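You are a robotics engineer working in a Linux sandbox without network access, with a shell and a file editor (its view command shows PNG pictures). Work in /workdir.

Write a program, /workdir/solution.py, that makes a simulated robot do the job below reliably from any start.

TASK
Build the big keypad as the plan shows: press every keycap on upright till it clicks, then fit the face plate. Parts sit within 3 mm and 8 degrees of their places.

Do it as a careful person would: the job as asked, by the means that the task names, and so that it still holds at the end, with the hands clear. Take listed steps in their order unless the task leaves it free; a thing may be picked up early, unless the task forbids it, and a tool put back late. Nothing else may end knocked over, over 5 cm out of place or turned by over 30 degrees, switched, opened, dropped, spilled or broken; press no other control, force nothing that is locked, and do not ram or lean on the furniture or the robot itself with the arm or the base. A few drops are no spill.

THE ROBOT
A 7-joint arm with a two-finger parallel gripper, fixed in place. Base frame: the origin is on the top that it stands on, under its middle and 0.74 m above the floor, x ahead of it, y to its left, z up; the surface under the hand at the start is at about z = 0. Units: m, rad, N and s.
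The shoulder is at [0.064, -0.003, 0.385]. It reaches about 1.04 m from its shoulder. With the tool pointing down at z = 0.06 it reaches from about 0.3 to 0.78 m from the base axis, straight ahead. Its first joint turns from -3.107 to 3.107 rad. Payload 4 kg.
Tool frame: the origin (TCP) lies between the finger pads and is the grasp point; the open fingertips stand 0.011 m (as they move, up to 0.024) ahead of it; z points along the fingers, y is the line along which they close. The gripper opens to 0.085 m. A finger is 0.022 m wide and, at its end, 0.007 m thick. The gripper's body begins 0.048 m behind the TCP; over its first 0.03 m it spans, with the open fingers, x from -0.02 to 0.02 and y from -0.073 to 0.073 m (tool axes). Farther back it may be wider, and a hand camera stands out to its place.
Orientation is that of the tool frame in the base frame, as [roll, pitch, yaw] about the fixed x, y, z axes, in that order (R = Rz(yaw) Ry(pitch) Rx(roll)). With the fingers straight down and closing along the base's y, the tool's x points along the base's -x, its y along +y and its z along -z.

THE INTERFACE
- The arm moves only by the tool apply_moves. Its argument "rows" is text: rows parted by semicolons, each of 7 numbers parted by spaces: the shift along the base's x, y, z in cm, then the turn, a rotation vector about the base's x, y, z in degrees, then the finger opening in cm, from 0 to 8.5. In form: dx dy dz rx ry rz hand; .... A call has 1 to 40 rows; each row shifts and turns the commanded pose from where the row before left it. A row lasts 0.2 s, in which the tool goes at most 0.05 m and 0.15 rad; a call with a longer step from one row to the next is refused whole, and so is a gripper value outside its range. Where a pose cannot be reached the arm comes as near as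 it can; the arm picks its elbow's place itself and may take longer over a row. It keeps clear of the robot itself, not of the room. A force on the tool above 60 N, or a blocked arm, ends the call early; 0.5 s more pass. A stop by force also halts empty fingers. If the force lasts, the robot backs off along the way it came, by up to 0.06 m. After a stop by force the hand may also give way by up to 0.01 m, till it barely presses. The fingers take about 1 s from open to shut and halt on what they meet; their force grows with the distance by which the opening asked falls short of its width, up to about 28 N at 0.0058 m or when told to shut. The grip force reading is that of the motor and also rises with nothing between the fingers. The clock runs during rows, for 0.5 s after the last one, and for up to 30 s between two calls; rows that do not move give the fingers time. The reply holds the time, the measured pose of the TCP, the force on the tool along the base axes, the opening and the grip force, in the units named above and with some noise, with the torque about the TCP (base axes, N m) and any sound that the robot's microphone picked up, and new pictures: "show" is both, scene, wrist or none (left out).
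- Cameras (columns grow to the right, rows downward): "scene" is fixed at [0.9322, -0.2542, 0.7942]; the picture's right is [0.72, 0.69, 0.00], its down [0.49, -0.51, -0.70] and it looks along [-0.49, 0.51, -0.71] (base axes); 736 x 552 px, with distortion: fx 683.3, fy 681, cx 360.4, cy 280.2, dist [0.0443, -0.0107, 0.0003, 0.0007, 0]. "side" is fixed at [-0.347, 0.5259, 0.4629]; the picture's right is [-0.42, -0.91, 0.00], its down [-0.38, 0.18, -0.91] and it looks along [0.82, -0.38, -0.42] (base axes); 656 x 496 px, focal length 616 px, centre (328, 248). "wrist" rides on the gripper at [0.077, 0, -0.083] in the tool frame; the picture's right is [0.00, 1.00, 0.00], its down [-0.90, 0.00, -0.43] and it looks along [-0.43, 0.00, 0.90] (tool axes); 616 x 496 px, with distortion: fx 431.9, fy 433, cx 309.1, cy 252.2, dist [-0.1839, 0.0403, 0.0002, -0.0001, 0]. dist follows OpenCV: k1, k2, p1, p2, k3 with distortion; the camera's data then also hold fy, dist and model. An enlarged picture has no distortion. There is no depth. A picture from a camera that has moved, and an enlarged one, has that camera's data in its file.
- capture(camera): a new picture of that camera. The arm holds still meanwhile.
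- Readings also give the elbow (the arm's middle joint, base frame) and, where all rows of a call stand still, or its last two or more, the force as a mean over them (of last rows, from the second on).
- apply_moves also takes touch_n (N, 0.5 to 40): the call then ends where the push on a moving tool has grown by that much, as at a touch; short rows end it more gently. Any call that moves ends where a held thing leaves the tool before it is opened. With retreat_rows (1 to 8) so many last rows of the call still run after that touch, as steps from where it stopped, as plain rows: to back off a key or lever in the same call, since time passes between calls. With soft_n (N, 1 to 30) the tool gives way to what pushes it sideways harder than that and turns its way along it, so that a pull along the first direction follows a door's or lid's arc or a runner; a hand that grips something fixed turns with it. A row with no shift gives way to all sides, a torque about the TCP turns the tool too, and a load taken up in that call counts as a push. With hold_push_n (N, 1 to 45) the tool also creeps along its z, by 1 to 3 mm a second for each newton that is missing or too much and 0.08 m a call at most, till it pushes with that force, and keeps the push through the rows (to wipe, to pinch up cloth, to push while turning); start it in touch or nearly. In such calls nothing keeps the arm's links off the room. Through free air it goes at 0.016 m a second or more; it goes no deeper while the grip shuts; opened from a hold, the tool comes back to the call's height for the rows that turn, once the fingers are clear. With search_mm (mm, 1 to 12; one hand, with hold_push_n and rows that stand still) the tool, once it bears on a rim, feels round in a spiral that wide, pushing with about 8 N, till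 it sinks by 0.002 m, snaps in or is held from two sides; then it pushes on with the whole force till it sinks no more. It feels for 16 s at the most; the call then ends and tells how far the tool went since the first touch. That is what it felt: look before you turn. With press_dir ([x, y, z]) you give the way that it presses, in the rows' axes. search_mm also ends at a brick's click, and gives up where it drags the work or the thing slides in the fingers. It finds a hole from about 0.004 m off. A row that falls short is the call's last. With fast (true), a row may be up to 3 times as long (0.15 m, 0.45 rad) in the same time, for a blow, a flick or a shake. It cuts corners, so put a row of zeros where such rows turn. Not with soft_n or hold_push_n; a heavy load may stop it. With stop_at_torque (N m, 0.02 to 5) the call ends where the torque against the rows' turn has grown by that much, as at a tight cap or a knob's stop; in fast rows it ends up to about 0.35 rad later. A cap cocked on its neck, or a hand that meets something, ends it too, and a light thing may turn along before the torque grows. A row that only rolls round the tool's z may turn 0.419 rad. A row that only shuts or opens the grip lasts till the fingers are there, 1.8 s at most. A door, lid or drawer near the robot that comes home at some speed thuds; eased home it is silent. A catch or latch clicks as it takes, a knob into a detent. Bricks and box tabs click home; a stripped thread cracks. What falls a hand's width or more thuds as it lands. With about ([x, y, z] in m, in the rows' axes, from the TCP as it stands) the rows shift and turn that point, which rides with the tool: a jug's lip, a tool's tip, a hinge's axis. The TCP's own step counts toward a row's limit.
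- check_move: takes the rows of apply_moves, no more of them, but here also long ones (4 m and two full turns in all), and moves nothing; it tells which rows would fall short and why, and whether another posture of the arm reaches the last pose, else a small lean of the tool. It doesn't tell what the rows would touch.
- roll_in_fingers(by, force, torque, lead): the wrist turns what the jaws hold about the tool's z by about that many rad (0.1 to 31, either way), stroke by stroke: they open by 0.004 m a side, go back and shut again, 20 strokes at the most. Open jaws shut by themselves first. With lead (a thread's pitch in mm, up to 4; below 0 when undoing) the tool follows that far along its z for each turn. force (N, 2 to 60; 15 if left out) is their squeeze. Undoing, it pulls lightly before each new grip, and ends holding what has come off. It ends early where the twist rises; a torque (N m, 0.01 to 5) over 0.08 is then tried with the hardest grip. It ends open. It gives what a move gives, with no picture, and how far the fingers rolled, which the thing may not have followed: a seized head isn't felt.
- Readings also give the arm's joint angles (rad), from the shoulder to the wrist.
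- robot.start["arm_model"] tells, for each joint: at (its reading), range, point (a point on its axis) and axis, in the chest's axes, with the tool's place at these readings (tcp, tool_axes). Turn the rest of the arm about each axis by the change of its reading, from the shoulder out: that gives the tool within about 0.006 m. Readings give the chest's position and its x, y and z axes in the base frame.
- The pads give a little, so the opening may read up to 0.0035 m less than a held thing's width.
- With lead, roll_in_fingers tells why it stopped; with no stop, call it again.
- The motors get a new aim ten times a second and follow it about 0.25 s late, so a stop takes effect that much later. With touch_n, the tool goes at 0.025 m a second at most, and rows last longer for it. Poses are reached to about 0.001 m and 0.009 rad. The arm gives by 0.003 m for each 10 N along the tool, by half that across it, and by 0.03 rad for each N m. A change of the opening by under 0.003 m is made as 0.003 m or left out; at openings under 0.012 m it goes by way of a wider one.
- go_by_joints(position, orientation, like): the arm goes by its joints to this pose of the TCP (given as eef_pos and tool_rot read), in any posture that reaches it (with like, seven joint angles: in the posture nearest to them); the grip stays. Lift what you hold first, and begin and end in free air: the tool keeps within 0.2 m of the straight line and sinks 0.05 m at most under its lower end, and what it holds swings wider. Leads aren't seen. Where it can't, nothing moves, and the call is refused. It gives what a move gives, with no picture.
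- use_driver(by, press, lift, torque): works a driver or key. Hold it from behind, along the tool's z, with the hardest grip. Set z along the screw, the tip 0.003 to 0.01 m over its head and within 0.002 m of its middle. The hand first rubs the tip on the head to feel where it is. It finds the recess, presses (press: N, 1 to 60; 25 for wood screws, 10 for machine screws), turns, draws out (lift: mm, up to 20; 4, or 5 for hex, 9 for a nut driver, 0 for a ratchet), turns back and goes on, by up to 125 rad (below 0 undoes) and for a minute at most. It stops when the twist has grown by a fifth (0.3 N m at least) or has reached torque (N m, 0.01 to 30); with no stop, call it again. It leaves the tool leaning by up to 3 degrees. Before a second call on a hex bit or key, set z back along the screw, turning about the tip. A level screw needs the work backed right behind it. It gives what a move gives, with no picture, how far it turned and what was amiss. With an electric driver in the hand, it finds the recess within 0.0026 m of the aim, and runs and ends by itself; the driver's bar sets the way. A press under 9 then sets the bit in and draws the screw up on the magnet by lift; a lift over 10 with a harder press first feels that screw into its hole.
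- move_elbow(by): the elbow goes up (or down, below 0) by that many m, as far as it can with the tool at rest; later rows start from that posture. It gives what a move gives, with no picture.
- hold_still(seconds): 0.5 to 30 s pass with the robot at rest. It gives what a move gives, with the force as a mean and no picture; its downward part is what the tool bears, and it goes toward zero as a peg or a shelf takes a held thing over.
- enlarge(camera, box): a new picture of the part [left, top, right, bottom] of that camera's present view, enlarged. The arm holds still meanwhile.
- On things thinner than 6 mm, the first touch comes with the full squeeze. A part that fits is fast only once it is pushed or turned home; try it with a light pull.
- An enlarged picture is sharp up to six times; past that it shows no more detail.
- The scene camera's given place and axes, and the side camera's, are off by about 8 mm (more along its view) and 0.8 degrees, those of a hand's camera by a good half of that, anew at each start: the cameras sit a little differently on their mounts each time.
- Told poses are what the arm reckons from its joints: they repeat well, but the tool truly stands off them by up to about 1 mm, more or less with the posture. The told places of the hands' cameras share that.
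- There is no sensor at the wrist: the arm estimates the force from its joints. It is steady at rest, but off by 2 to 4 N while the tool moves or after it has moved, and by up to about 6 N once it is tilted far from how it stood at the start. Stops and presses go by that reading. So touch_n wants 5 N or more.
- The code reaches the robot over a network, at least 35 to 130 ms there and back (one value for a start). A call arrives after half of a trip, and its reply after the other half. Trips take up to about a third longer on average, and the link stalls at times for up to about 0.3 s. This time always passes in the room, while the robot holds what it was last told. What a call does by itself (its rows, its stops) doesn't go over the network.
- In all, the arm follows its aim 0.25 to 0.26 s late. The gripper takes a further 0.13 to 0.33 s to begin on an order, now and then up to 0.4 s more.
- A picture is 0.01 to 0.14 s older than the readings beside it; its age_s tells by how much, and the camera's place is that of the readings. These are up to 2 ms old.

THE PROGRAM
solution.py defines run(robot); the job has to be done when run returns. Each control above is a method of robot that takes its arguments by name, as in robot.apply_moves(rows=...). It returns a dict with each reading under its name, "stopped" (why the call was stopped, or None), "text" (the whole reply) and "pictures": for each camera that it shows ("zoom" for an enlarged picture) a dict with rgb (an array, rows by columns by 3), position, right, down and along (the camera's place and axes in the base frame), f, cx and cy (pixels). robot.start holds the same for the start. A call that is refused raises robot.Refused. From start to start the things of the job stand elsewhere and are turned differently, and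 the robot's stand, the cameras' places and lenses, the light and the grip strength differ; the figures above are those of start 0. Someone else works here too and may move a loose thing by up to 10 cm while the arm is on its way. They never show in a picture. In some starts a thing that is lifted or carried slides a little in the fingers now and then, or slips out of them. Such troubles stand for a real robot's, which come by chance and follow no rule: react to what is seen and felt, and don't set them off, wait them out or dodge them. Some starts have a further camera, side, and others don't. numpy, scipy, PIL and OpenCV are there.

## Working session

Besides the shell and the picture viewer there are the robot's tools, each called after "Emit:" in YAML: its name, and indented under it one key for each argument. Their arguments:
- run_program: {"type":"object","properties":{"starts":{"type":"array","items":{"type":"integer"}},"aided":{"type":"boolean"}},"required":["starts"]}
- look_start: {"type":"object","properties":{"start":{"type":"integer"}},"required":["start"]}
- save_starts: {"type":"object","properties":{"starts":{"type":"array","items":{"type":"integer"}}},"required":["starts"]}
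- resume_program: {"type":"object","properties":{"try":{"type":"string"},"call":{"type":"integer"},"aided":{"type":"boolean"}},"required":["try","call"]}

Start 0 reads:
time: 0.0
eef_pos: [0.3316, 0.436, 0.2545]
tool_rot: [-3.141, 0.0, -3.141]
wrist_force: [0.0, 0.0, 0.0]
moment: [0.0, 0.0, 0.0]
gripper_width: 0.0851
finger_force: 0.1
joint angles: [0.923, 0.628, -0.145, 1.491, 0.098, 1.03, 2.051]
elbow: [0.2128, 0.1941, 0.7261]
chest position: [-0.0001, -0.0001, 0.3848]
chest axes: [[1.0, -0.0004, 0.0], [0.0004, 1.0, 0.0], [0.0, 0.0, 1.0]]
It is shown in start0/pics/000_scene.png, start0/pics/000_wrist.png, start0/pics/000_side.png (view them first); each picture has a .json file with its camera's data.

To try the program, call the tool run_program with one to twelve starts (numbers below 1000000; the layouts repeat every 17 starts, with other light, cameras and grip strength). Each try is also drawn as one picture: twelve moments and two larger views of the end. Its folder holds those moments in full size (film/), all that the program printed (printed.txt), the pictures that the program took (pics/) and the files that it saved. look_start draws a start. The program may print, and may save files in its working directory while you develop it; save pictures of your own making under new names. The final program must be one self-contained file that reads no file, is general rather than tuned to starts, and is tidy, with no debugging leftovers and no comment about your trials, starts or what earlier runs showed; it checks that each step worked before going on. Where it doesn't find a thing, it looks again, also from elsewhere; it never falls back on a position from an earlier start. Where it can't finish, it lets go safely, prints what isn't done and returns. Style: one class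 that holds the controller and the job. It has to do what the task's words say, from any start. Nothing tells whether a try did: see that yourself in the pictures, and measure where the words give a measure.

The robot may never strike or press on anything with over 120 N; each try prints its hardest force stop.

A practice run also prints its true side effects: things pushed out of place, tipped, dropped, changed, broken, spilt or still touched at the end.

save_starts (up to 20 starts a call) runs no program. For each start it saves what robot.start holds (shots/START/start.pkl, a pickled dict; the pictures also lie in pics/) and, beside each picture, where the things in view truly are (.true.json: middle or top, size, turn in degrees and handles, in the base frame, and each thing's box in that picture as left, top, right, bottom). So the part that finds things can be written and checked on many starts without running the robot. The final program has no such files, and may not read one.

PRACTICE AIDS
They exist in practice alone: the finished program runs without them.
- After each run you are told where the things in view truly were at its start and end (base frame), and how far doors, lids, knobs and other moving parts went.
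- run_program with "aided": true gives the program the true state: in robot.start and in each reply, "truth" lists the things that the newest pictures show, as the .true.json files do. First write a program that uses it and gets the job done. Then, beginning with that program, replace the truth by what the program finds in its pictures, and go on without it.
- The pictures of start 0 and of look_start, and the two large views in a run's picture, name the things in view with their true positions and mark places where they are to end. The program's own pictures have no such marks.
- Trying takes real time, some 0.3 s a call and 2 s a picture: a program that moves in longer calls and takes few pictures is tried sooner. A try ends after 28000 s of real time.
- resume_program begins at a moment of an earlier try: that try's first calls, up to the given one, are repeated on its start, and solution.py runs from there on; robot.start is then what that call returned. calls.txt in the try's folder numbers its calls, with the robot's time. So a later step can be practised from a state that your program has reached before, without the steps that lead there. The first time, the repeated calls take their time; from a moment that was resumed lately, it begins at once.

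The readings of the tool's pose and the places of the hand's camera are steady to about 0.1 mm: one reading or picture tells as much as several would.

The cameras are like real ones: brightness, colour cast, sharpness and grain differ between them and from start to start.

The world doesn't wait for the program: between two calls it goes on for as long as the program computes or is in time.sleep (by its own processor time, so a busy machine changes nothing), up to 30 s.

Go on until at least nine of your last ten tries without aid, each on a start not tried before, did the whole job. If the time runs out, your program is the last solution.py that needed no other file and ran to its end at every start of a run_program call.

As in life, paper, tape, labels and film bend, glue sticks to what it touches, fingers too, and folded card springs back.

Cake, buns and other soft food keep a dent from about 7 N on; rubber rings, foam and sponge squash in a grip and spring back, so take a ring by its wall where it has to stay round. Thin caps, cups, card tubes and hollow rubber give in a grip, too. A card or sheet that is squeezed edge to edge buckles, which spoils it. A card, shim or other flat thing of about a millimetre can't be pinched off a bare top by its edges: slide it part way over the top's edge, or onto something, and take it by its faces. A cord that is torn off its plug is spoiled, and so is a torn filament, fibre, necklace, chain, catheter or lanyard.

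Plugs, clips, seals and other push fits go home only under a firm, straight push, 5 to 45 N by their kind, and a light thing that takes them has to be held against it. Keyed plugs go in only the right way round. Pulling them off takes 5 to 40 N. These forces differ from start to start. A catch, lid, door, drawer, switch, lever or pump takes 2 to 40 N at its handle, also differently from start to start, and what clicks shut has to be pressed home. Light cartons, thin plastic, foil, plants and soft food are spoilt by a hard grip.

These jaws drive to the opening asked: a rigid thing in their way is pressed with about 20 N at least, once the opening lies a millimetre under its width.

```bash
cd /workdir; ls -laR . | head -50; cat start0/pics/*.json; nproc; free -g; python3 -c "import cv2, scipy, numpy; print(cv2.__version__, scipy.__version__, numpy.__version__)"
```

```text
.:
total 16
drwxr-xr-x  4 agent agent 4096 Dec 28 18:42 .
drwxr-xr-x 22 root  root  4096 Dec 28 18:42 ..
drwxr-xr-x  2 agent agent 4096 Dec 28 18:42 pics
drwxr-xr-x  3 agent agent 4096 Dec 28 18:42 start0

./pics:
total 8
drwxr-xr-x 2 agent agent 4096 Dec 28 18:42 .
drwxr-xr-x 4 agent agent 4096 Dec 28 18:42 ..

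./start0:
total 12
drwxr-xr-x 3 agent agent 4096 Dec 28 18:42 .
drwxr-xr-x 4 agent agent 4096 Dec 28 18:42 ..
drwxr-xr-x 2 agent agent 4096 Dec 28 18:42 pics

./start0/pics:
total 1416
drwxr-xr-x 2 agent agent   4096 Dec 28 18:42 .
drwxr-xr-x 3 agent agent   4096 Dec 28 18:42 ..
-rw-r--r-- 1 agent agent    274 Jan  1  1970 000_scene.json
-rw-r--r-- 1 agent agent 587248 Jan  1  1970 000_scene.png
-rw-r--r-- 1 agent agent    197 Jan  1  1970 000_side.json
-rw-r--r-- 1 agent agent 445892 Jan  1  1970 000_side.png
-rw-r--r-- 1 agent agent    272 Jan  1  1970 000_wrist.json
-rw-r--r-- 1 agent agent 389243 Jan  1  1970 000_wrist.png
{"position": [0.9322, -0.2542, 0.7942], "right": [0.7218, 0.6921, 0.0], "down": [0.4914, -0.5125, -0.7042], "along": [-0.4874, 0.5083, -0.71], "f": 683.3, "cx": 360.4, "cy": 280.2, "fy": 681.0, "dist": [0.0443, -0.0107, 0.0003, 0.0007, 0], "model": "radial", "age_s": 0.095}{"position": [-0.347, 0.5259, 0.4629], "right": [-0.4193, -0.9078, 0.0], "down": [-0.379, 0.1751, -0.9087], "along": [0.8249, -0.381, -0.4175], "f": 616.1, "cx": 328.0, "cy": 248.0, "age_s": 0.094}{"position": [0.2544, 0.4357, 0.3379], "right": [-0.0007, 1.0, 0.0008], "down": [0.9028, 0.0003, 0.4301], "along": [0.4301, 0.001, -0.9028], "f": 431.9, "cx": 309.1, "cy": 252.2, "fy": 433.0, "dist": [-0.1839, 0.0403, 0.0002, -0.0001, 0], "model": "radial", "age_s": 0.09}2
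               total        used        free      shared  buff/cache   available
Mem:               3           0           3           0           0           3
Swap:              0           0           0
4.12.0 1.16.1 2.3.5
```

View /workdir/start0/pics/000_scene.png

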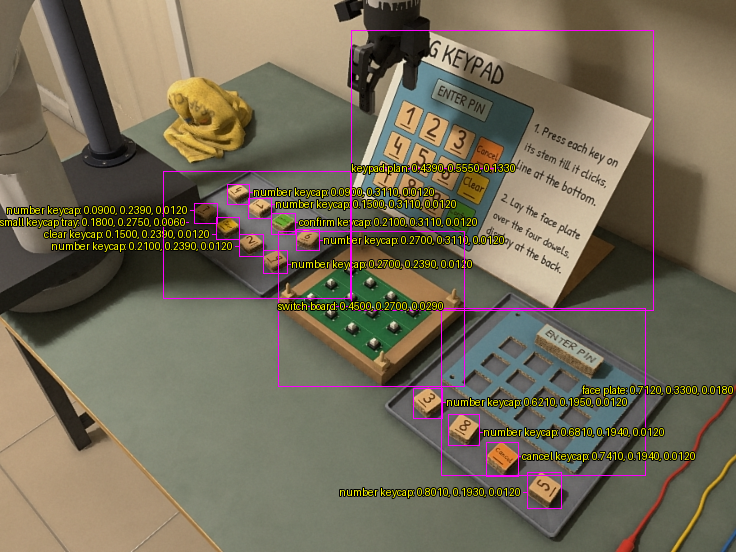

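View /workdir/start0/pics/000_wrist.png

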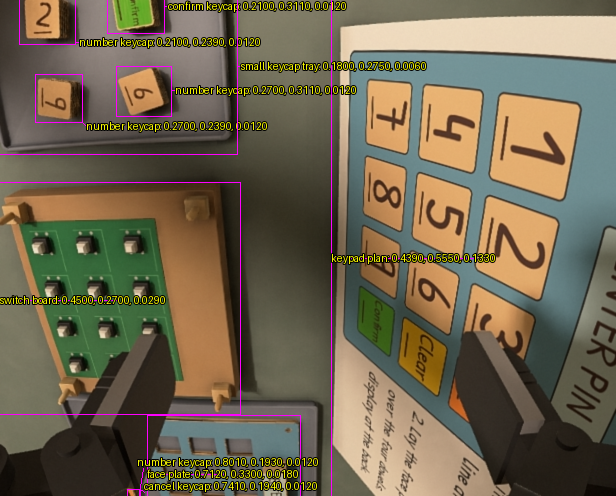

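View /workdir/start0/pics/000_side.png

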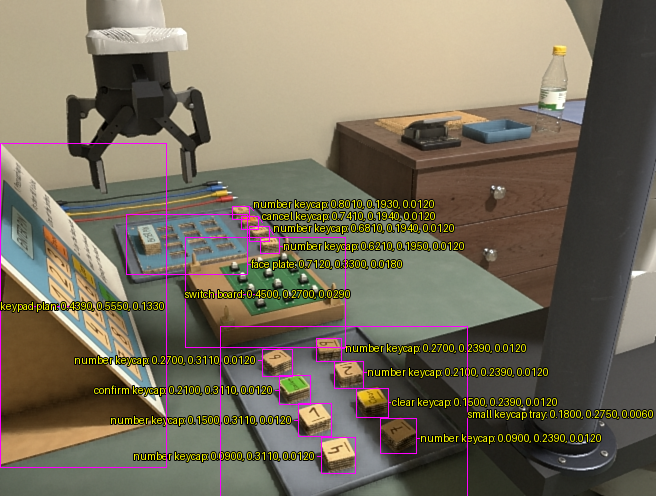

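Emit:
save_starts:
  starts: [0,1,2,3,4,5,6,7,8,9,10,11,12,13,14,15,16]

```text
shots/0: start.pkl, pics/000_scene.true.json, pics/000_wrist.true.json, pics/000_side.true.json
shots/1: start.pkl, pics/000_scene.true.json, pics/000_wrist.true.json, pics/000_side.true.json
shots/2: start.pkl, pics/000_scene.true.json, pics/000_wrist.true.json, pics/000_side.true.json
shots/3: start.pkl, pics/000_scene.true.json, pics/000_wrist.true.json, pics/000_side.true.json
shots/4: start.pkl, pics/000_scene.true.json, pics/000_wrist.true.json, pics/000_side.true.json
shots/5: start.pkl, pics/000_scene.true.json, pics/000_wrist.true.json, pics/000_side.true.json
shots/6: start.pkl, pics/000_scene.true.json, pics/000_wrist.true.json, pics/000_side.true.json
shots/7: start.pkl, pics/000_scene.true.json, pics/000_wrist.true.json, pics/000_side.true.json
shots/8: start.pkl, pics/000_scene.true.json, pics/000_wrist.true.json, pics/000_side.true.json
shots/9: start.pkl, pics/000_scene.true.json, pics/000_wrist.true.json, pics/000_side.true.json
shots/10: start.pkl, pics/000_scene.true.json, pics/000_wrist.true.json, pics/000_side.true.json
shots/11: start.pkl, pics/000_scene.true.json, pics/000_wrist.true.json, pics/000_side.true.json
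shots/12: start.pkl, pics/000_scene.true.json, pics/000_wrist.true.json, pics/000_side.true.json
shots/13: start.pkl, pics/000_scene.true.json, pics/000_wrist.true.json, pics/000_side.true.json
shots/14: start.pkl, pics/000_scene.true.json, pics/000_wrist.true.json, pics/000_side.true.json
shots/15: start.pkl, pics/000_scene.true.json, pics/000_wrist.true.json, pics/000_side.true.json
shots/16: start.pkl, pics/000_scene.true.json, pics/000_wrist.true.json, pics/000_side.true.json
```

```bash
cd /workdir; ls shots/0 shots/0/pics; cat shots/0/pics/000_scene.true.json; python3 -c "
import pickle
s=pickle.load(open('shots/0/start.pkl','rb'))
for k,v in s.items():
    if k=='pictures':
        for c,p in v.items():
            print(c,{a:(b if a!='rgb' else b.shape) for a,b in p.items()})
    else: print(k,repr(v))
"
```

```text
shots/0:
pics
start.pkl

shots/0/pics:
000_scene.json
000_scene.png
000_scene.true.json
000_side.json
000_side.png
000_side.true.json
000_wrist.json
000_wrist.png
000_wrist.true.json
{"time_s": 0.0, "things": [{"name": "face plate", "centre": [0.712, 0.33, 0.018], "size": [0.208, 0.18, 0.027], "yaw": 0.0, "tilt": 0, "foot_top_z": [0.004, 0.031], "box": [441, 308, 645, 475]}, {"name": "number keycap", "centre": [0.09, 0.239, 0.012], "size": [0.028, 0.028, 0.015], "yaw": 8.0, "tilt": 0, "foot_top_z": [0.004, 0.019], "box": [194, 203, 217, 223]}, {"name": "clear keycap", "centre": [0.15, 0.239, 0.012], "size": [0.028, 0.028, 0.015], "yaw": -5.0, "tilt": 0, "foot_top_z": [0.004, 0.019], "box": [216, 217, 239, 239]}, {"name": "number keycap", "centre": [0.21, 0.239, 0.012], "size": [0.028, 0.028, 0.015], "yaw": 84.0, "tilt": 0, "foot_top_z": [0.004, 0.019], "box": [239, 234, 263, 256]}, {"name": "number keycap", "centre": [0.27, 0.239, 0.012], "size": [0.028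, 0.028, 0.015], "yaw": -12.0, "tilt": 0, "foot_top_z": [0.004, 0.019], "box": [263, 250, 287, 273]}, {"name": "number keycap", "centre": [0.09, 0.311, 0.012], "size": [0.028, 0.028, 0.015], "yaw": -6.0, "tilt": 0, "foot_top_z": [0.004, 0.019], "box": [227, 184, 249, 204]}, {"name": "number keycap", "centre": [0.15, 0.311, 0.012], "size": [0.028, 0.028, 0.015], "yaw": -88.0, "tilt": 0, "foot_top_z": [0.004, 0.019], "box": [248, 198, 271, 218]}, {"name": "confirm keycap", "centre": [0.21, 0.311, 0.012], "size": [0.028, 0.028, 0.015], "yaw": 4.0, "tilt": 0, "foot_top_z": [0.004, 0.019], "box": [271, 213, 295, 234]}, {"name": "number keycap", "centre": [0.27, 0.311, 0.012], "size": [0.028, 0.028, 0.015], "yaw": 14.0, "tilt": 0, "foot_top_z": [0.004, 0.019], "box": [296, 229, 319, 250]}, {"name": "number keycap", "centre": [0.621, 0.195, 0.012], "size": [0.028, 0.028, 0.015], "yaw": -7.0, "tilt": 0, "foot_top_z": [0.004, 0.019], "box": [413, 388, 442, 418]}, {"name": "number keycap", "centre": [0.681, 0.194, 0.012], "size": [0.028, 0.028, 0.015], "yaw": 6.0, "tilt": 0, "foot_top_z": [0.004, 0.019], "box": [448, 414, 479, 445]}, {"name": "cancel keycap", "centre": [0.741, 0.194, 0.012], "size": [0.028, 0.028, 0.015], "yaw": -3.0, "tilt": 0, "foot_top_z": [0.004, 0.019], "box": [486, 442, 518, 476]}, {"name": "number keycap", "centre": [0.801, 0.193, 0.012], "size": [0.028, 0.028, 0.015], "yaw": 93.0, "tilt": 0, "foot_top_z": [0.004, 0.019], "box": [527, 472, 561, 508]}, {"name": "keypad plan", "centre": [0.439, 0.555, 0.133], "size": [0.42, 0.193, 0.265], "yaw": 0.0, "tilt": 0, "foot_top_z": [0.0, 0.265], "box": [351, 30, 653, 310]}, {"name": "switch board", "centre": [0.45, 0.27, 0.029], "size": [0.21, 0.184, 0.057], "yaw": 0.0, "tilt": 0, "foot_top_z": [0.0, 0.057], "box":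 [278, 231, 464, 386]}, {"name": "small keycap tray", "centre": [0.18, 0.275, 0.006], "size": [0.26, 0.2, 0.011], "yaw": 0.0, "tilt": 0, "foot_top_z": [0.0, 0.011], "box": [163, 171, 350, 298]}]}stopped None
text 'time: 0.0\neef_pos: [0.3316, 0.436, 0.2545]\ntool_rot: [-3.141, 0.0, -3.141]\nwrist_force: [0.0, 0.0, 0.0]\nmoment: [0.0, 0.0, 0.0]\ngripper_width: 0.0851\nfinger_force: 0.1\njoint angles: [0.923, 0.628, -0.145, 1.491, 0.098, 1.03, 2.051]\nelbow: [0.2128, 0.1941, 0.7261]\nchest position: [-0.0001, -0.0001, 0.3848]\nchest axes: [[1.0, -0.0004, 0.0], [0.0004, 1.0, 0.0], [0.0, 0.0, 1.0]]'
time 0.0
eef_pos [0.3316, 0.436, 0.2545]
tool_rot [-3.141, 0.0, -3.141]
wrist_force [0.0, 0.0, 0.0]
moment [0.0, 0.0, 0.0]
gripper_width 0.0851
finger_force 0.1
joint angles [0.923, 0.628, -0.145, 1.491, 0.098, 1.03, 2.051]
elbow [0.2128, 0.1941, 0.7261]
chest position [-0.0001, -0.0001, 0.3848]
chest axes [[1.0, -0.0004, 0.0], [0.0004, 1.0, 0.0], [0.0, 0.0, 1.0]]
scene {'position': array([ 0.9322, -0.2542,  0.7942]), 'right': array([0.7218, 0.6921, 0.    ]), 'down': array([ 0.4914, -0.5125, -0.7042]), 'along': array([-0.4874,  0.5083, -0.71  ]), 'f': 683.3, 'cx': 360.4, 'cy': 280.2, 'fy': 681.0, 'dist': array([ 0.0443, -0.0107,  0.0003,  0.0007,  0.    ]), 'model': 'radial', 'age_s': 0.095, 'rgb': (552, 736, 3)}
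wrist {'position': array([0.2544, 0.4357, 0.3379]), 'right': array([-7.e-04,  1.e+00,  8.e-04]), 'down': array([9.028e-01, 3.000e-04, 4.301e-01]), 'along': array([ 0.4301,  0.001 , -0.9028]), 'f': 431.9, 'cx': 309.1, 'cy': 252.2, 'fy': 433.0, 'dist': array([-1.839e-01,  4.030e-02,  2.000e-04, -1.000e-04,  0.000e+00]), 'model': 'radial', 'age_s': 0.09, 'rgb': (496, 616, 3)}
side {'position': array([-0.347 ,  0.5259,  0.4629]), 'right': array([-0.4193, -0.9078,  0.    ]), 'down': array([-0.379 ,  0.1751, -0.9087]), 'along': array([ 0.8249, -0.381 , -0.4175]), 'f': 616.1, 'cx': 328.0, 'cy': 248.0, 'age_s': 0.094, 'rgb': (496, 656, 3)}
arm_model {'at': [0.92415, 0.62867, -0.14399, 1.49103, 0.09844, 1.02887, 2.05024], 'range': [[-3.05433, 3.05433], [-2.19911, 2.19911], [-3.05433, 3.05433], [0.03491, 2.53073], [-3.05433, 3.05433], [-2.04204, 2.04204], [-3.05433, 3.05433]], 'point': [[0.06, 0.0, -0.1283], [0.0643, -0.0032, 0.0], [0.1439, 0.0917, 0.1702], [0.213, 0.1936, 0.3409], [0.2898, 0.3553, 0.2339], [0.3315, 0.4359, 0.1793], [0.3313, 0.436, 0.0118]], 'axis': [[0.0, 0.0, 1.0], [-0.7981, 0.6026, 0.0], [-0.3544, -0.4694, -0.8088], [-0.8597, 0.5037, 0.0844], [-0.3948, -0.7603, 0.5158], [-0.8874, 0.461, 0.0003], [0.0002, -0.0002, 1.0]], 'slides': [False, False, False, False, False, False, False], 'tcp': [0.3313, 0.4361, -0.1302], 'tool_axes': [[-1.0, -0.0002, 0.0002], [-0.0002, 1.0, 0.0002], [-0.0002, 0.0002, -1.0]]}
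```

```bash
cd /workdir; mkdir -p view; python3 -c "
import cv2,numpy as np
for name,rng in (('a',range(0,6)),('b',range(6,12)),('c',range(12,17))):
    ims=[cv2.resize(cv2.imread(f'shots/{i}/pics/000_scene.png'),(736,552)) for i in rng]
    while len(ims)<6: ims.append(np.zeros_like(ims[0]))
    cv2.imwrite(f'view/scenes_{name}.png',np.vstack([np.hstack(ims[:2]),np.hstack(ims[2:4]),np.hstack(ims[4:])]))
"; pip list 2>/dev/null; fc-list | head -30
```

```text
bash: fc-list: command not found
```

View /workdir/view/scenes_a.png

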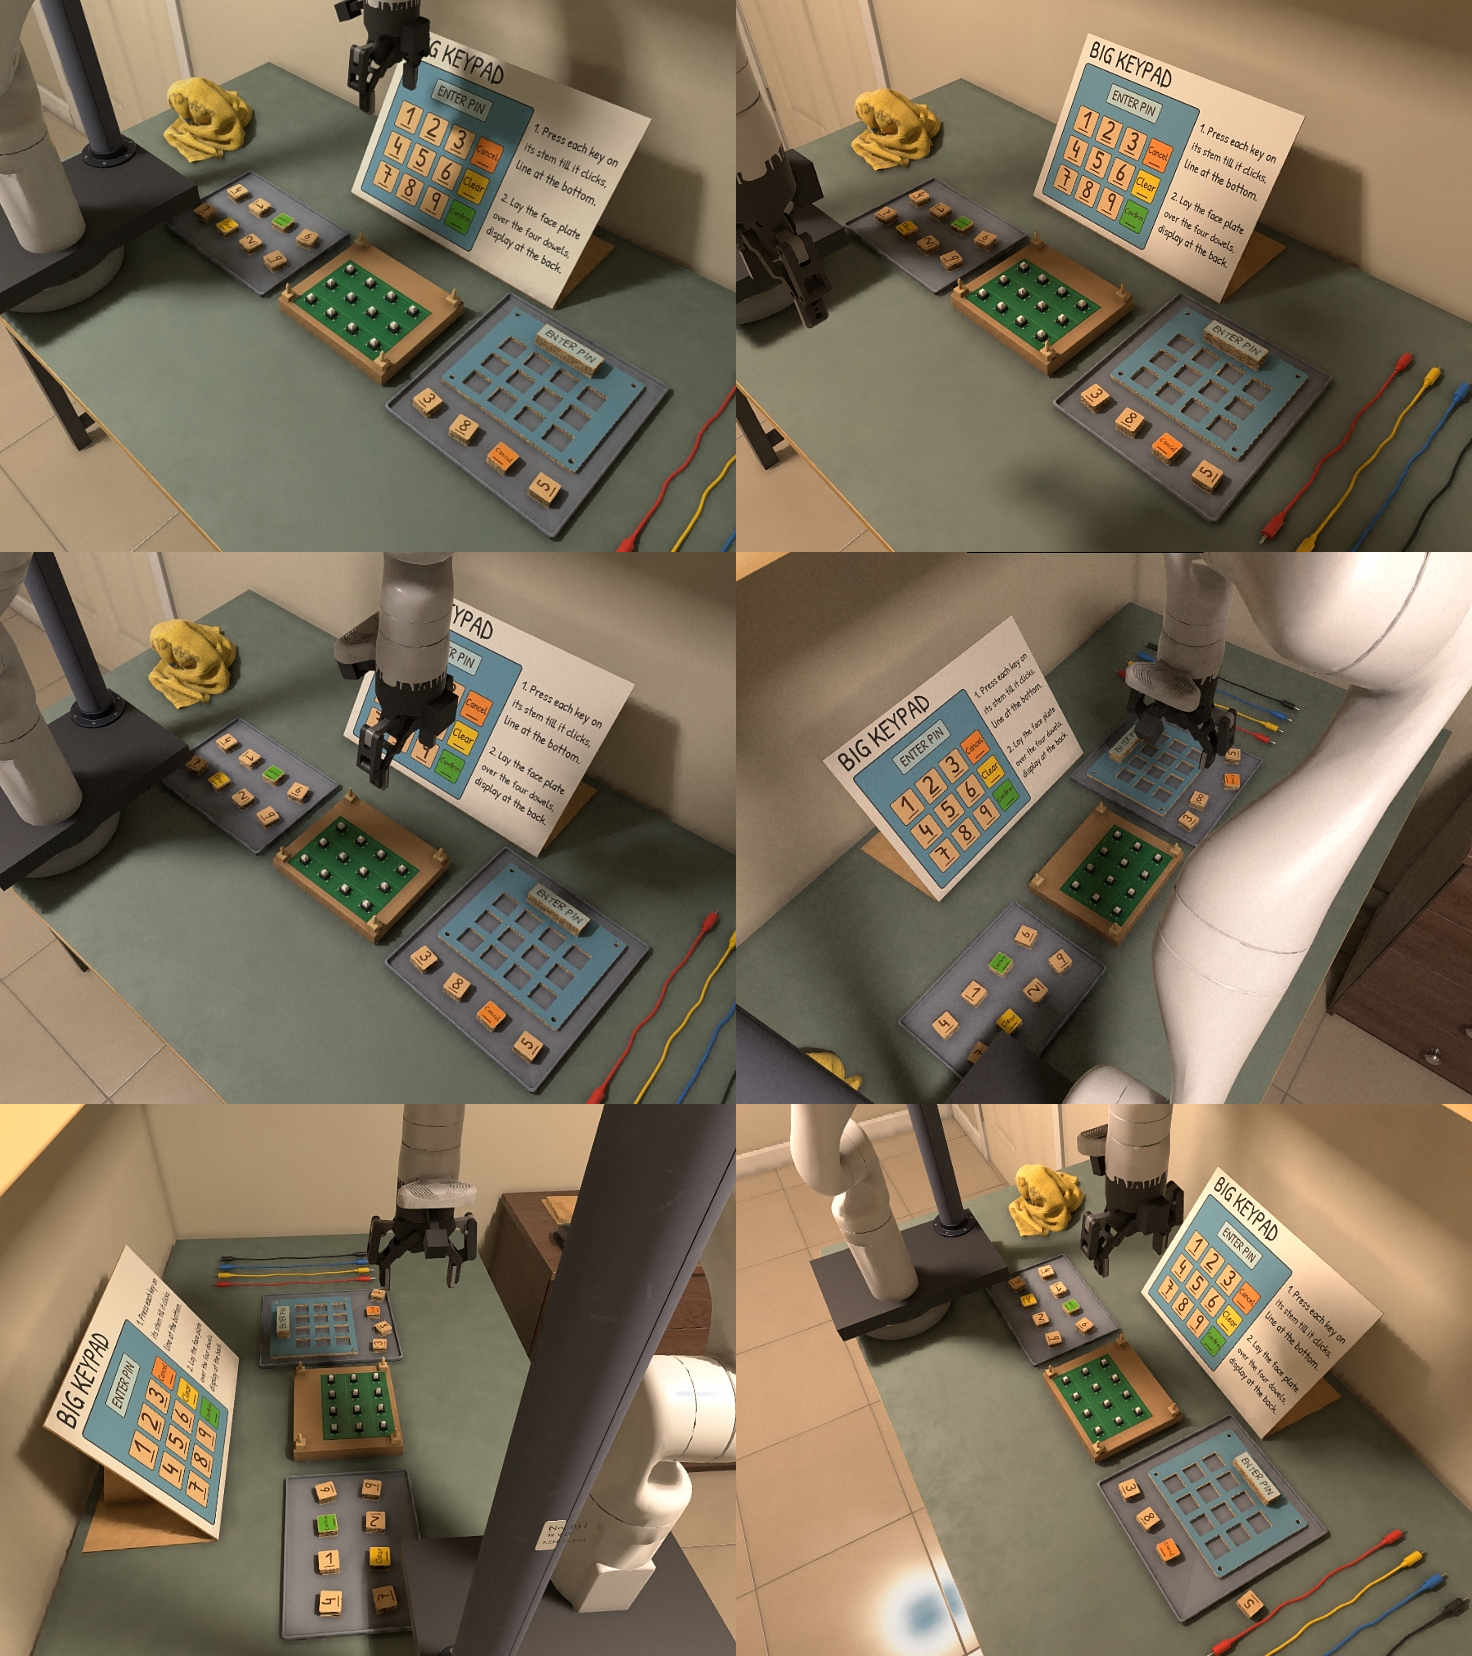

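View /workdir/view/scenes_b.png

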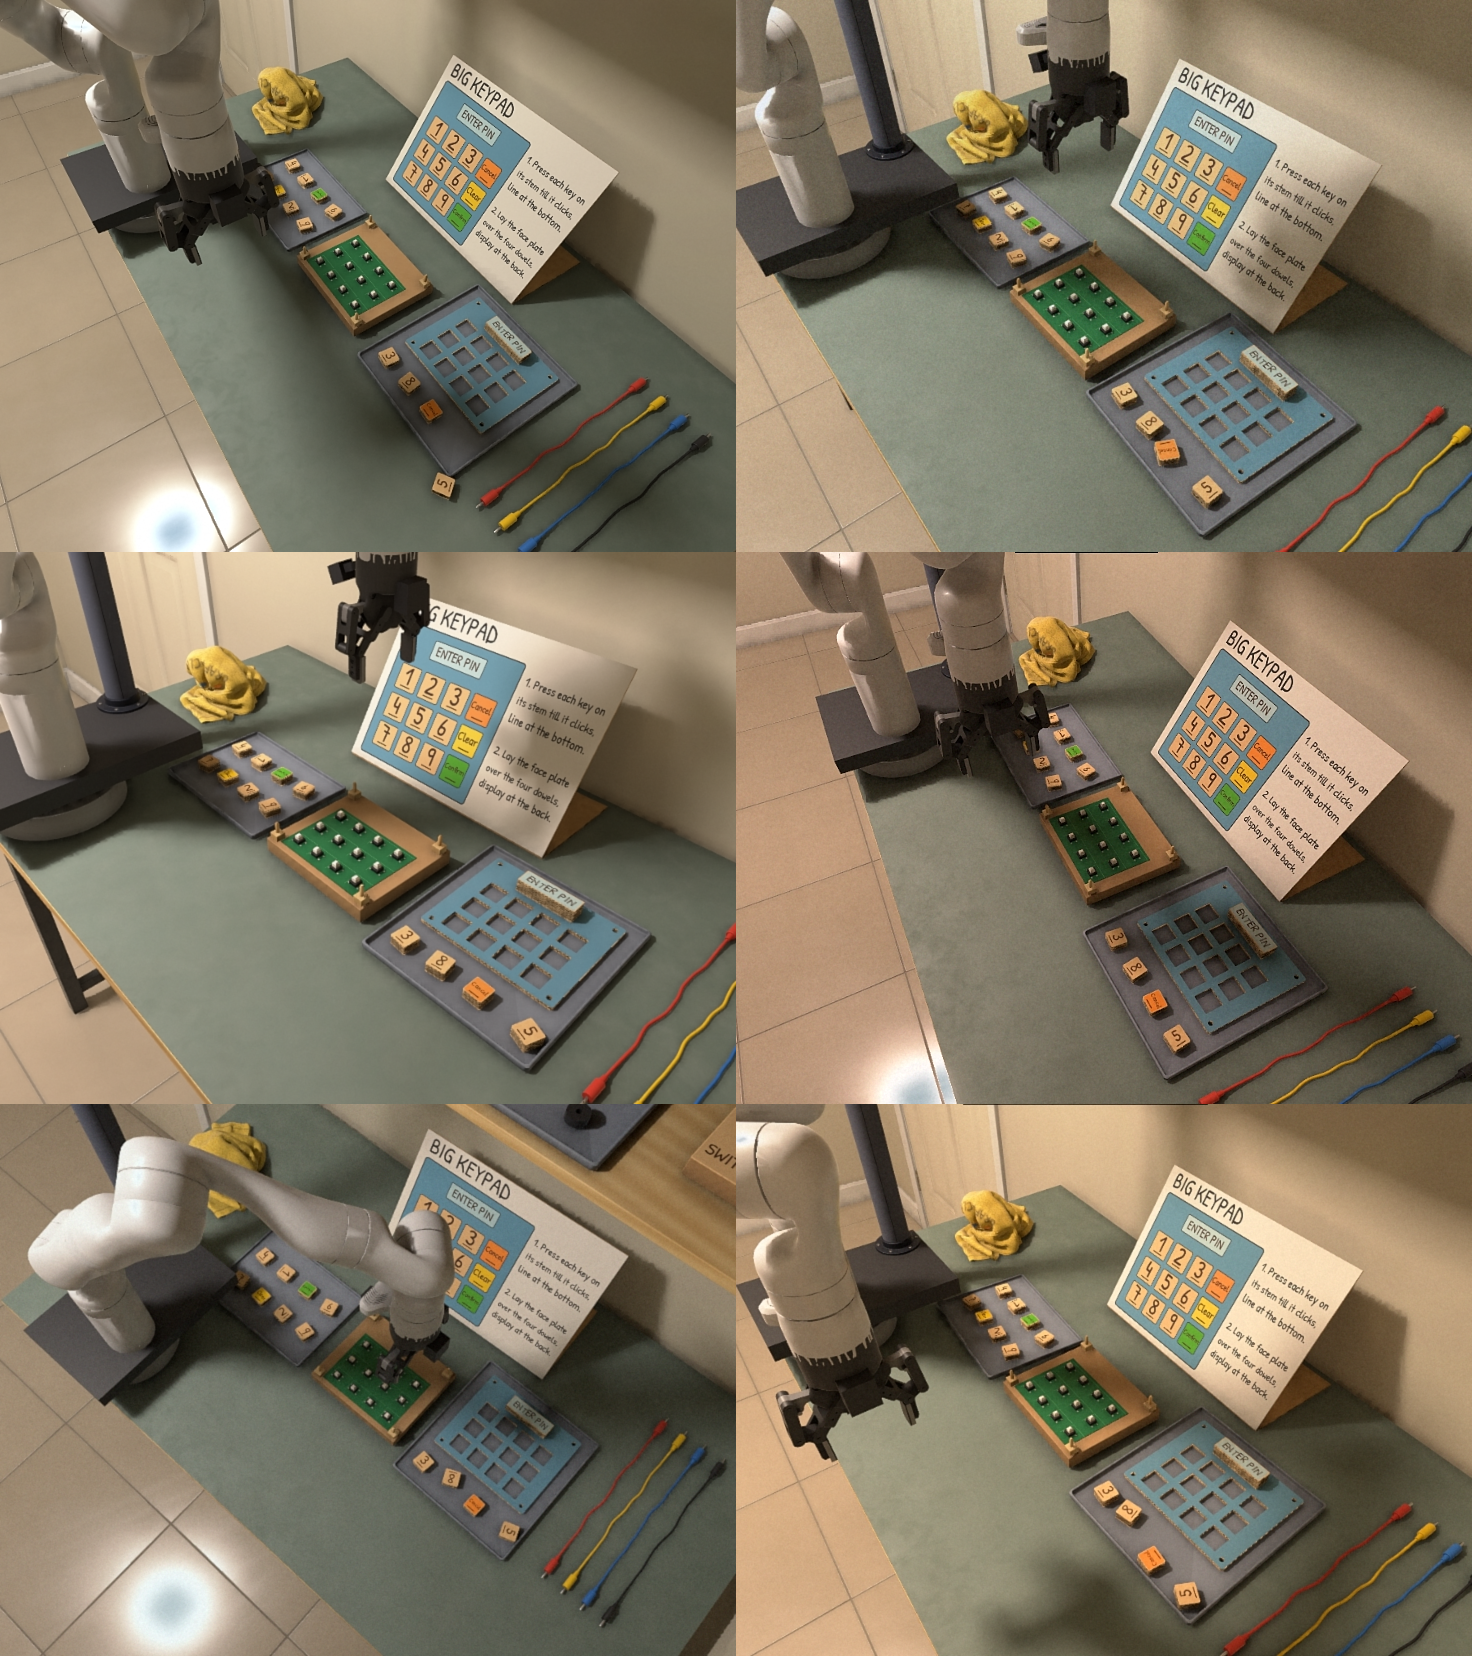

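View /workdir/view/scenes_c.png

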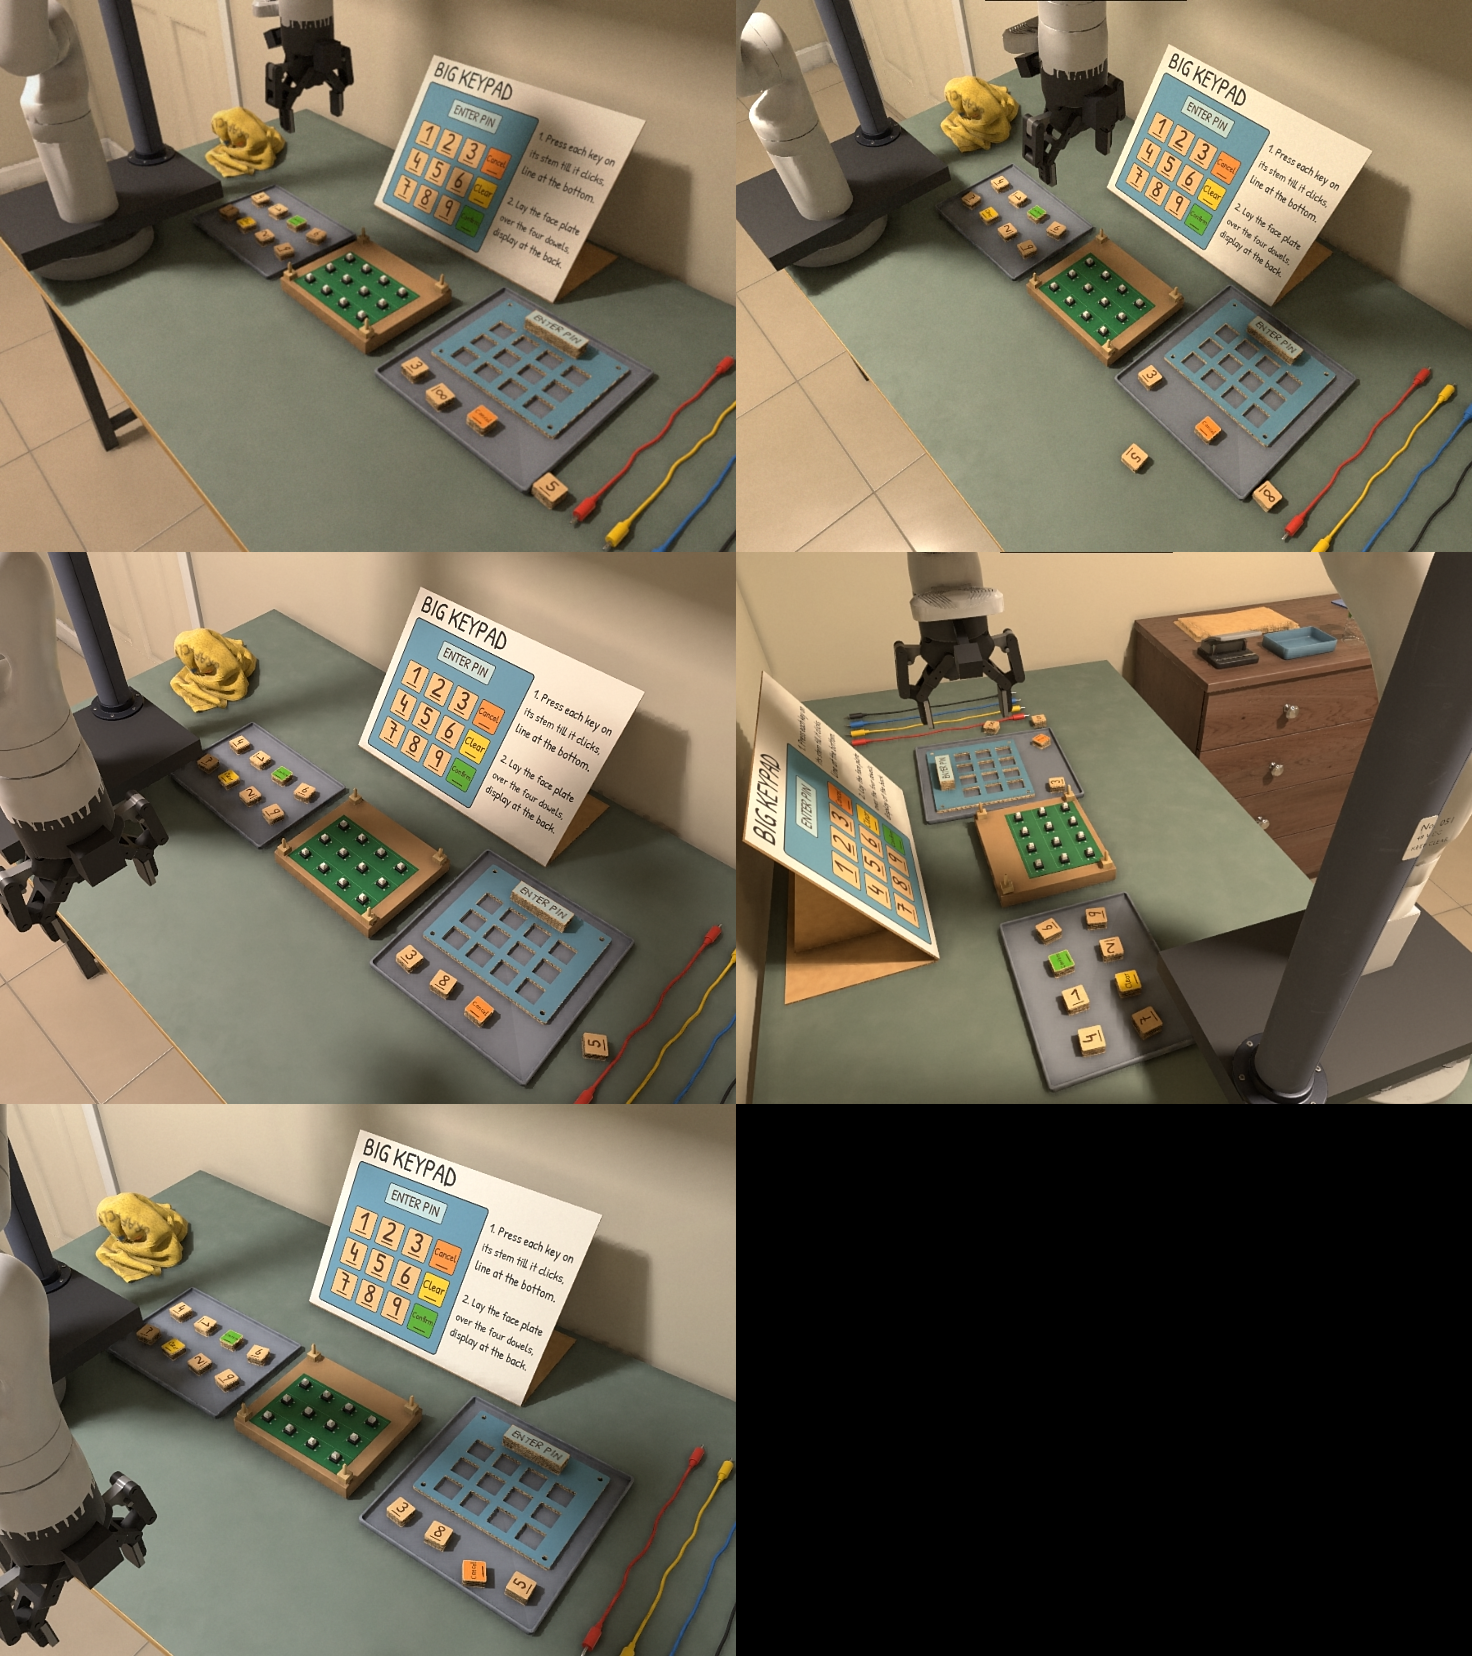

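```bash
cd /workdir; python3 -c "
import json,pickle,glob
for i in range(17):
    s=pickle.load(open(f'shots/{i}/start.pkl','rb'))
    T={}
    for f in glob.glob(f'shots/{i}/pics/*.true.json'):
        for t in json.load(open(f))['things']: T[(t['name'],tuple(t['centre']))]=t
    print(i,s['eef_pos'],s['tool_rot'],s['chest position'],list(s['pictures']),s['pictures']['scene']['position'])
    for t in T.values():
        if not t['name'].endswith('keycap'): print('    ',t['name'],t['centre'],t['size'],t['yaw'],t['foot_top_z'])
    print('    ',[(t['centre'][0],t['centre'][1],int(t['yaw'])) for t in T.values() if t['name'].endswith('keycap')], set(tuple(t['size']) for t in T.values() if t['name'].endswith('keycap')))
"
```

```text
0 [0.3316, 0.436, 0.2545] [-3.141, 0.0, -3.141] [-0.0001, -0.0001, 0.3848] ['scene', 'wrist', 'side'] [ 0.9322 -0.2542  0.7942]
     face plate [0.712, 0.33, 0.018] [0.208, 0.18, 0.027] 0.0 [0.004, 0.031]
     keypad plan [0.439, 0.555, 0.133] [0.42, 0.193, 0.265] 0.0 [0.0, 0.265]
     switch board [0.45, 0.27, 0.029] [0.21, 0.184, 0.057] 0.0 [0.0, 0.057]
     small keycap tray [0.18, 0.275, 0.006] [0.26, 0.2, 0.011] 0.0 [0.0, 0.011]
     [(0.09, 0.239, 8), (0.15, 0.239, -5), (0.21, 0.239, 84), (0.27, 0.239, -12), (0.09, 0.311, -6), (0.15, 0.311, -88), (0.21, 0.311, 4), (0.27, 0.311, 14), (0.621, 0.195, -7), (0.681, 0.194, 6), (0.741, 0.194, -3), (0.801, 0.193, 93)] {(0.028, 0.028, 0.015)}
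1 [-0.086, -0.4517, 0.3168] [-3.141, 0.0, -3.14] [-0.0, -0.0001, 0.3849] ['scene', 'wrist', 'side'] [-0.243  -0.9699  0.7526]
     face plate [0.328, -0.67, 0.018] [0.208, 0.18, 0.027] -89.0 [0.004, 0.031]
     [(0.239, -0.04, -82), (0.239, -0.1, -95), (0.239, -0.16, -6), (0.239, -0.22, -102), (0.311, -0.04, -96), (0.311, -0.1, -178), (0.311, -0.16, -86), (0.311, -0.22, -76), (0.19, -0.583, -96), (0.191, -0.643, -83), (0.192, -0.703, -92), (0.194, -0.763, 4)] {(0.028, 0.028, 0.015)}
2 [0.5139, 0.2738, 0.2957] [3.141, 0.0, 3.141] [0.0, -0.0, 0.3848] ['scene', 'wrist', 'side'] [ 0.8499 -0.1932  0.8963]
     face plate [0.724, 0.333, 0.018] [0.208, 0.18, 0.027] -3.0 [0.004, 0.031]
     switch board [0.45, 0.27, 0.029] [0.21, 0.184, 0.057] 0.0 [0.0, 0.057]
     large keycap tray [0.722, 0.299, 0.006] [0.26, 0.29, 0.011] -3.0 [0.0, 0.011]
     keypad plan [0.441, 0.566, 0.133] [0.42, 0.193, 0.265] 0.0 [0.0, 0.265]
     [(0.09, 0.239, 8), (0.15, 0.239, -5), (0.21, 0.239, 84), (0.27, 0.239, -12), (0.09, 0.311, -6), (0.15, 0.311, -88), (0.21, 0.311, 4), (0.27, 0.311, 14), (0.626, 0.203, -10), (0.686, 0.199, 3), (0.746, 0.196, -6), (0.806, 0.192, 90)] {(0.028, 0.028, 0.015)}
3 [0.5166, 0.2087, 0.3088] [-3.142, 0.0, -3.141] [0.0002, -0.0001, 0.3846] ['scene', 'wrist', 'side'] [-0.0115 -0.0291  0.9141]
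     face plate [0.719, 0.345, 0.018] [0.208, 0.18, 0.027] -1.0 [0.004, 0.031]
     switch board [0.45, 0.27, 0.029] [0.21, 0.184, 0.057] 0.0 [0.0, 0.057]
     large keycap tray [0.719, 0.311, 0.006] [0.26, 0.29, 0.011] -1.0 [0.0, 0.011]
     keypad plan [0.45, 0.57, 0.133] [0.42, 0.193, 0.265] 0.0 [0.0, 0.265]
     [(0.09, 0.243, 6), (0.15, 0.241, -7), (0.209, 0.238, 82), (0.269, 0.236, -14), (0.092, 0.315, -8), (0.152, 0.313, -90), (0.212, 0.31, 2), (0.272, 0.308, 12), (0.628, 0.21, -8), (0.681, 0.219, -83), (0.759, 0.19, -148), (0.82, 0.22, 28)] {(0.028, 0.028, 0.015)}
4 [0.4125, 0.1629, 0.3053] [3.14, 0.0, 3.14] [-0.0, 0.0001, 0.3847] ['scene', 'wrist', 'side'] [-0.262   0.2971  0.7136]
     face plate [0.722, 0.324, 0.018] [0.208, 0.18, 0.027] 1.0 [0.004, 0.031]
     switch board [0.45, 0.27, 0.029] [0.21, 0.184, 0.057] 0.0 [0.0, 0.057]
     small keycap tray [0.18, 0.275, 0.006] [0.26, 0.2, 0.011] 0.0 [0.0, 0.011]
     [(0.09, 0.239, 8), (0.15, 0.239, -5), (0.21, 0.239, 84), (0.27, 0.239, -12), (0.09, 0.311, -6), (0.15, 0.311, -88), (0.21, 0.311, 4), (0.27, 0.311, 14), (0.634, 0.187, -6), (0.692, 0.174, -153), (0.754, 0.189, -2), (0.822, 0.171, -22)] {(0.028, 0.028, 0.015)}
5 [0.4491, 0.2974, 0.3565] [-3.141, 0.0, 3.14] [-0.0, 0.0001, 0.3845] ['scene', 'wrist', 'side'] [ 0.9479 -0.0321  0.9073]
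     face plate [0.72, 0.339, 0.018] [0.208, 0.18, 0.027] 0.0 [0.004, 0.031]
     switch board [0.45, 0.27, 0.029] [0.21, 0.184, 0.057] 0.0 [0.0, 0.057]
     keypad plan [0.451, 0.563, 0.133] [0.42, 0.193, 0.265] 0.0 [0.0, 0.265]
     small keycap tray [0.18, 0.275, 0.006] [0.26, 0.2, 0.011] 0.0 [0.0, 0.011]
     [(0.09, 0.239, 8), (0.15, 0.239, -5), (0.21, 0.239, 84), (0.27, 0.239, -12), (0.09, 0.311, -6), (0.15, 0.311, -88), (0.21, 0.311, 4), (0.27, 0.311, 14), (0.63, 0.203, -7), (0.69, 0.203, 6), (0.75, 0.203, -3), (0.877, 0.267, -173)] {(0.028, 0.028, 0.015)}
6 [0.501, 0.0143, 0.3229] [-3.142, 0.0, 3.142] [0.0001, -0.0001, 0.3849] ['scene', 'wrist', 'side'] [ 0.9785 -0.0975  0.8392]
     face plate [0.72, 0.339, 0.018] [0.208, 0.18, 0.027] 0.0 [0.004, 0.031]
     switch board [0.45, 0.27, 0.029] [0.21, 0.184, 0.057] 0.0 [0.0, 0.057]
     [(0.09, 0.239, 8), (0.15, 0.239, -5), (0.21, 0.239, 84), (0.27, 0.239, -12), (0.09, 0.311, -6), (0.15, 0.311, -88), (0.21, 0.311, 4), (0.27, 0.311, 14), (0.63, 0.203, -7), (0.69, 0.203, 6), (0.75, 0.203, -3), (0.854, 0.145, 123)] {(0.028, 0.028, 0.015)}
7 [0.4259, 0.2695, 0.3029] [3.14, 0.0, -3.142] [-0.0001, -0.0002, 0.3848] ['scene', 'wrist', 'side'] [ 1.0129 -0.1695  0.7788]
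     face plate [0.714, 0.333, 0.018] [0.208, 0.18, 0.027] -3.0 [0.004, 0.031]
     switch board [0.45, 0.27, 0.029] [0.21, 0.184, 0.057] 0.0 [0.0, 0.057]
     keypad plan [0.455, 0.57, 0.133] [0.42, 0.193, 0.265] 0.0 [0.0, 0.265]
     small keycap tray [0.18, 0.275, 0.006] [0.26, 0.2, 0.011] 0.0 [0.0, 0.011]
     [(0.09, 0.239, 8), (0.15, 0.239, -5), (0.21, 0.239, 84), (0.27, 0.239, -12), (0.09, 0.311, -6), (0.15, 0.311, -88), (0.21, 0.311, 4), (0.27, 0.311, 14), (0.616, 0.203, -10), (0.676, 0.199, 3), (0.723, 0.189, -117), (0.796, 0.192, 90)] {(0.028, 0.028, 0.015)}
8 [0.4277, 0.335, 0.2911] [-3.141, 0.0, -3.141] [-0.0, 0.0002, 0.3846] ['scene', 'wrist', 'side'] [ 1.021  -0.2674  0.6885]
     face plate [0.709, 0.333, 0.018] [0.208, 0.18, 0.027] 2.0 [0.004, 0.031]
     switch board [0.45, 0.27, 0.029] [0.21, 0.184, 0.057] 0.0 [0.0, 0.057]
     keypad plan [0.432, 0.564, 0.133] [0.42, 0.193, 0.265] 1.0 [0.0, 0.265]
     small keycap tray [0.18, 0.275, 0.006] [0.26, 0.2, 0.011] 0.0 [0.0, 0.011]
     [(0.09, 0.239, 8), (0.15, 0.239, -5), (0.21, 0.239, 84), (0.27, 0.239, -12), (0.09, 0.311, -6), (0.15, 0.311, -88), (0.21, 0.311, 4), (0.27, 0.311, 14), (0.623, 0.194, -5), (0.683, 0.196, 8), (0.743, 0.198, -1), (0.818, 0.194, -19)] {(0.028, 0.028, 0.015)}
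9 [0.4519, 0.1013, 0.2977] [-3.14, 0.002, -3.14] [0.0, -0.0001, 0.385] ['scene', 'wrist', 'side'] [ 1.034  -0.0254  0.8407]
     face plate [0.725, 0.329, 0.018] [0.208, 0.18, 0.027] 1.0 [0.004, 0.031]
     switch board [0.45, 0.27, 0.029] [0.21, 0.184, 0.057] 0.0 [0.0, 0.057]
     small keycap tray [0.18, 0.275, 0.006] [0.26, 0.2, 0.011] 0.0 [0.0, 0.011]
     large keycap tray [0.726, 0.295, 0.006] [0.26, 0.29, 0.011] 1.0 [0.0, 0.011]
     [(0.09, 0.239, 8), (0.15, 0.239, -5), (0.21, 0.239, 84), (0.27, 0.239, -12), (0.09, 0.311, -6), (0.15, 0.311, -88), (0.21, 0.311, 4), (0.27, 0.311, 14), (0.638, 0.191, -6), (0.698, 0.192, 7), (0.758, 0.194, -2), (0.818, 0.195, 94)] {(0.028, 0.028, 0.015)}
10 [0.5224, 0.2476, 0.2529] [-3.141, -0.002, -3.142] [0.0, -0.0001, 0.3848] ['scene', 'wrist', 'side'] [ 0.7857 -0.1416  1.3315]
     face plate [0.71, 0.324, 0.018] [0.208, 0.18, 0.027] -1.0 [0.004, 0.031]
     switch board [0.45, 0.27, 0.029] [0.21, 0.184, 0.057] 0.0 [0.0, 0.057]
     large keycap tray [0.71, 0.29, 0.006] [0.26, 0.29, 0.011] -1.0 [0.0, 0.011]
     keypad plan [0.47, 0.56, 0.133] [0.42, 0.193, 0.265] 2.0 [0.0, 0.265]
     [(0.09, 0.239, 8), (0.15, 0.239, -5), (0.21, 0.239, 84), (0.27, 0.239, -12), (0.09, 0.311, -6), (0.15, 0.311, -88), (0.21, 0.311, 4), (0.27, 0.311, 14), (0.618, 0.189, -8), (0.676, 0.199, -156), (0.738, 0.187, -4), (0.814, 0.191, -70)] {(0.028, 0.028, 0.015)}
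11 [0.5381, -0.0753, 0.2501] [-3.141, 0.0, 3.141] [-0.0, 0.0001, 0.3849] ['scene', 'wrist', 'side'] [ 1.0505 -0.1294  0.7823]
     face plate [0.714, 0.335, 0.018] [0.208, 0.18, 0.027] 3.0 [0.004, 0.031]
     switch board [0.45, 0.27, 0.029] [0.21, 0.184, 0.057] 0.0 [0.0, 0.057]Traceback (most recent call last):
  File "<string>", line 10, in <module>
    if not t['name'].endswith('keycap'): print('    ',t['name'],t['centre'],t['size'],t['yaw'],t['foot_top_z'])
                                                                            ~^^^^^^^^
KeyError: 'size'
```

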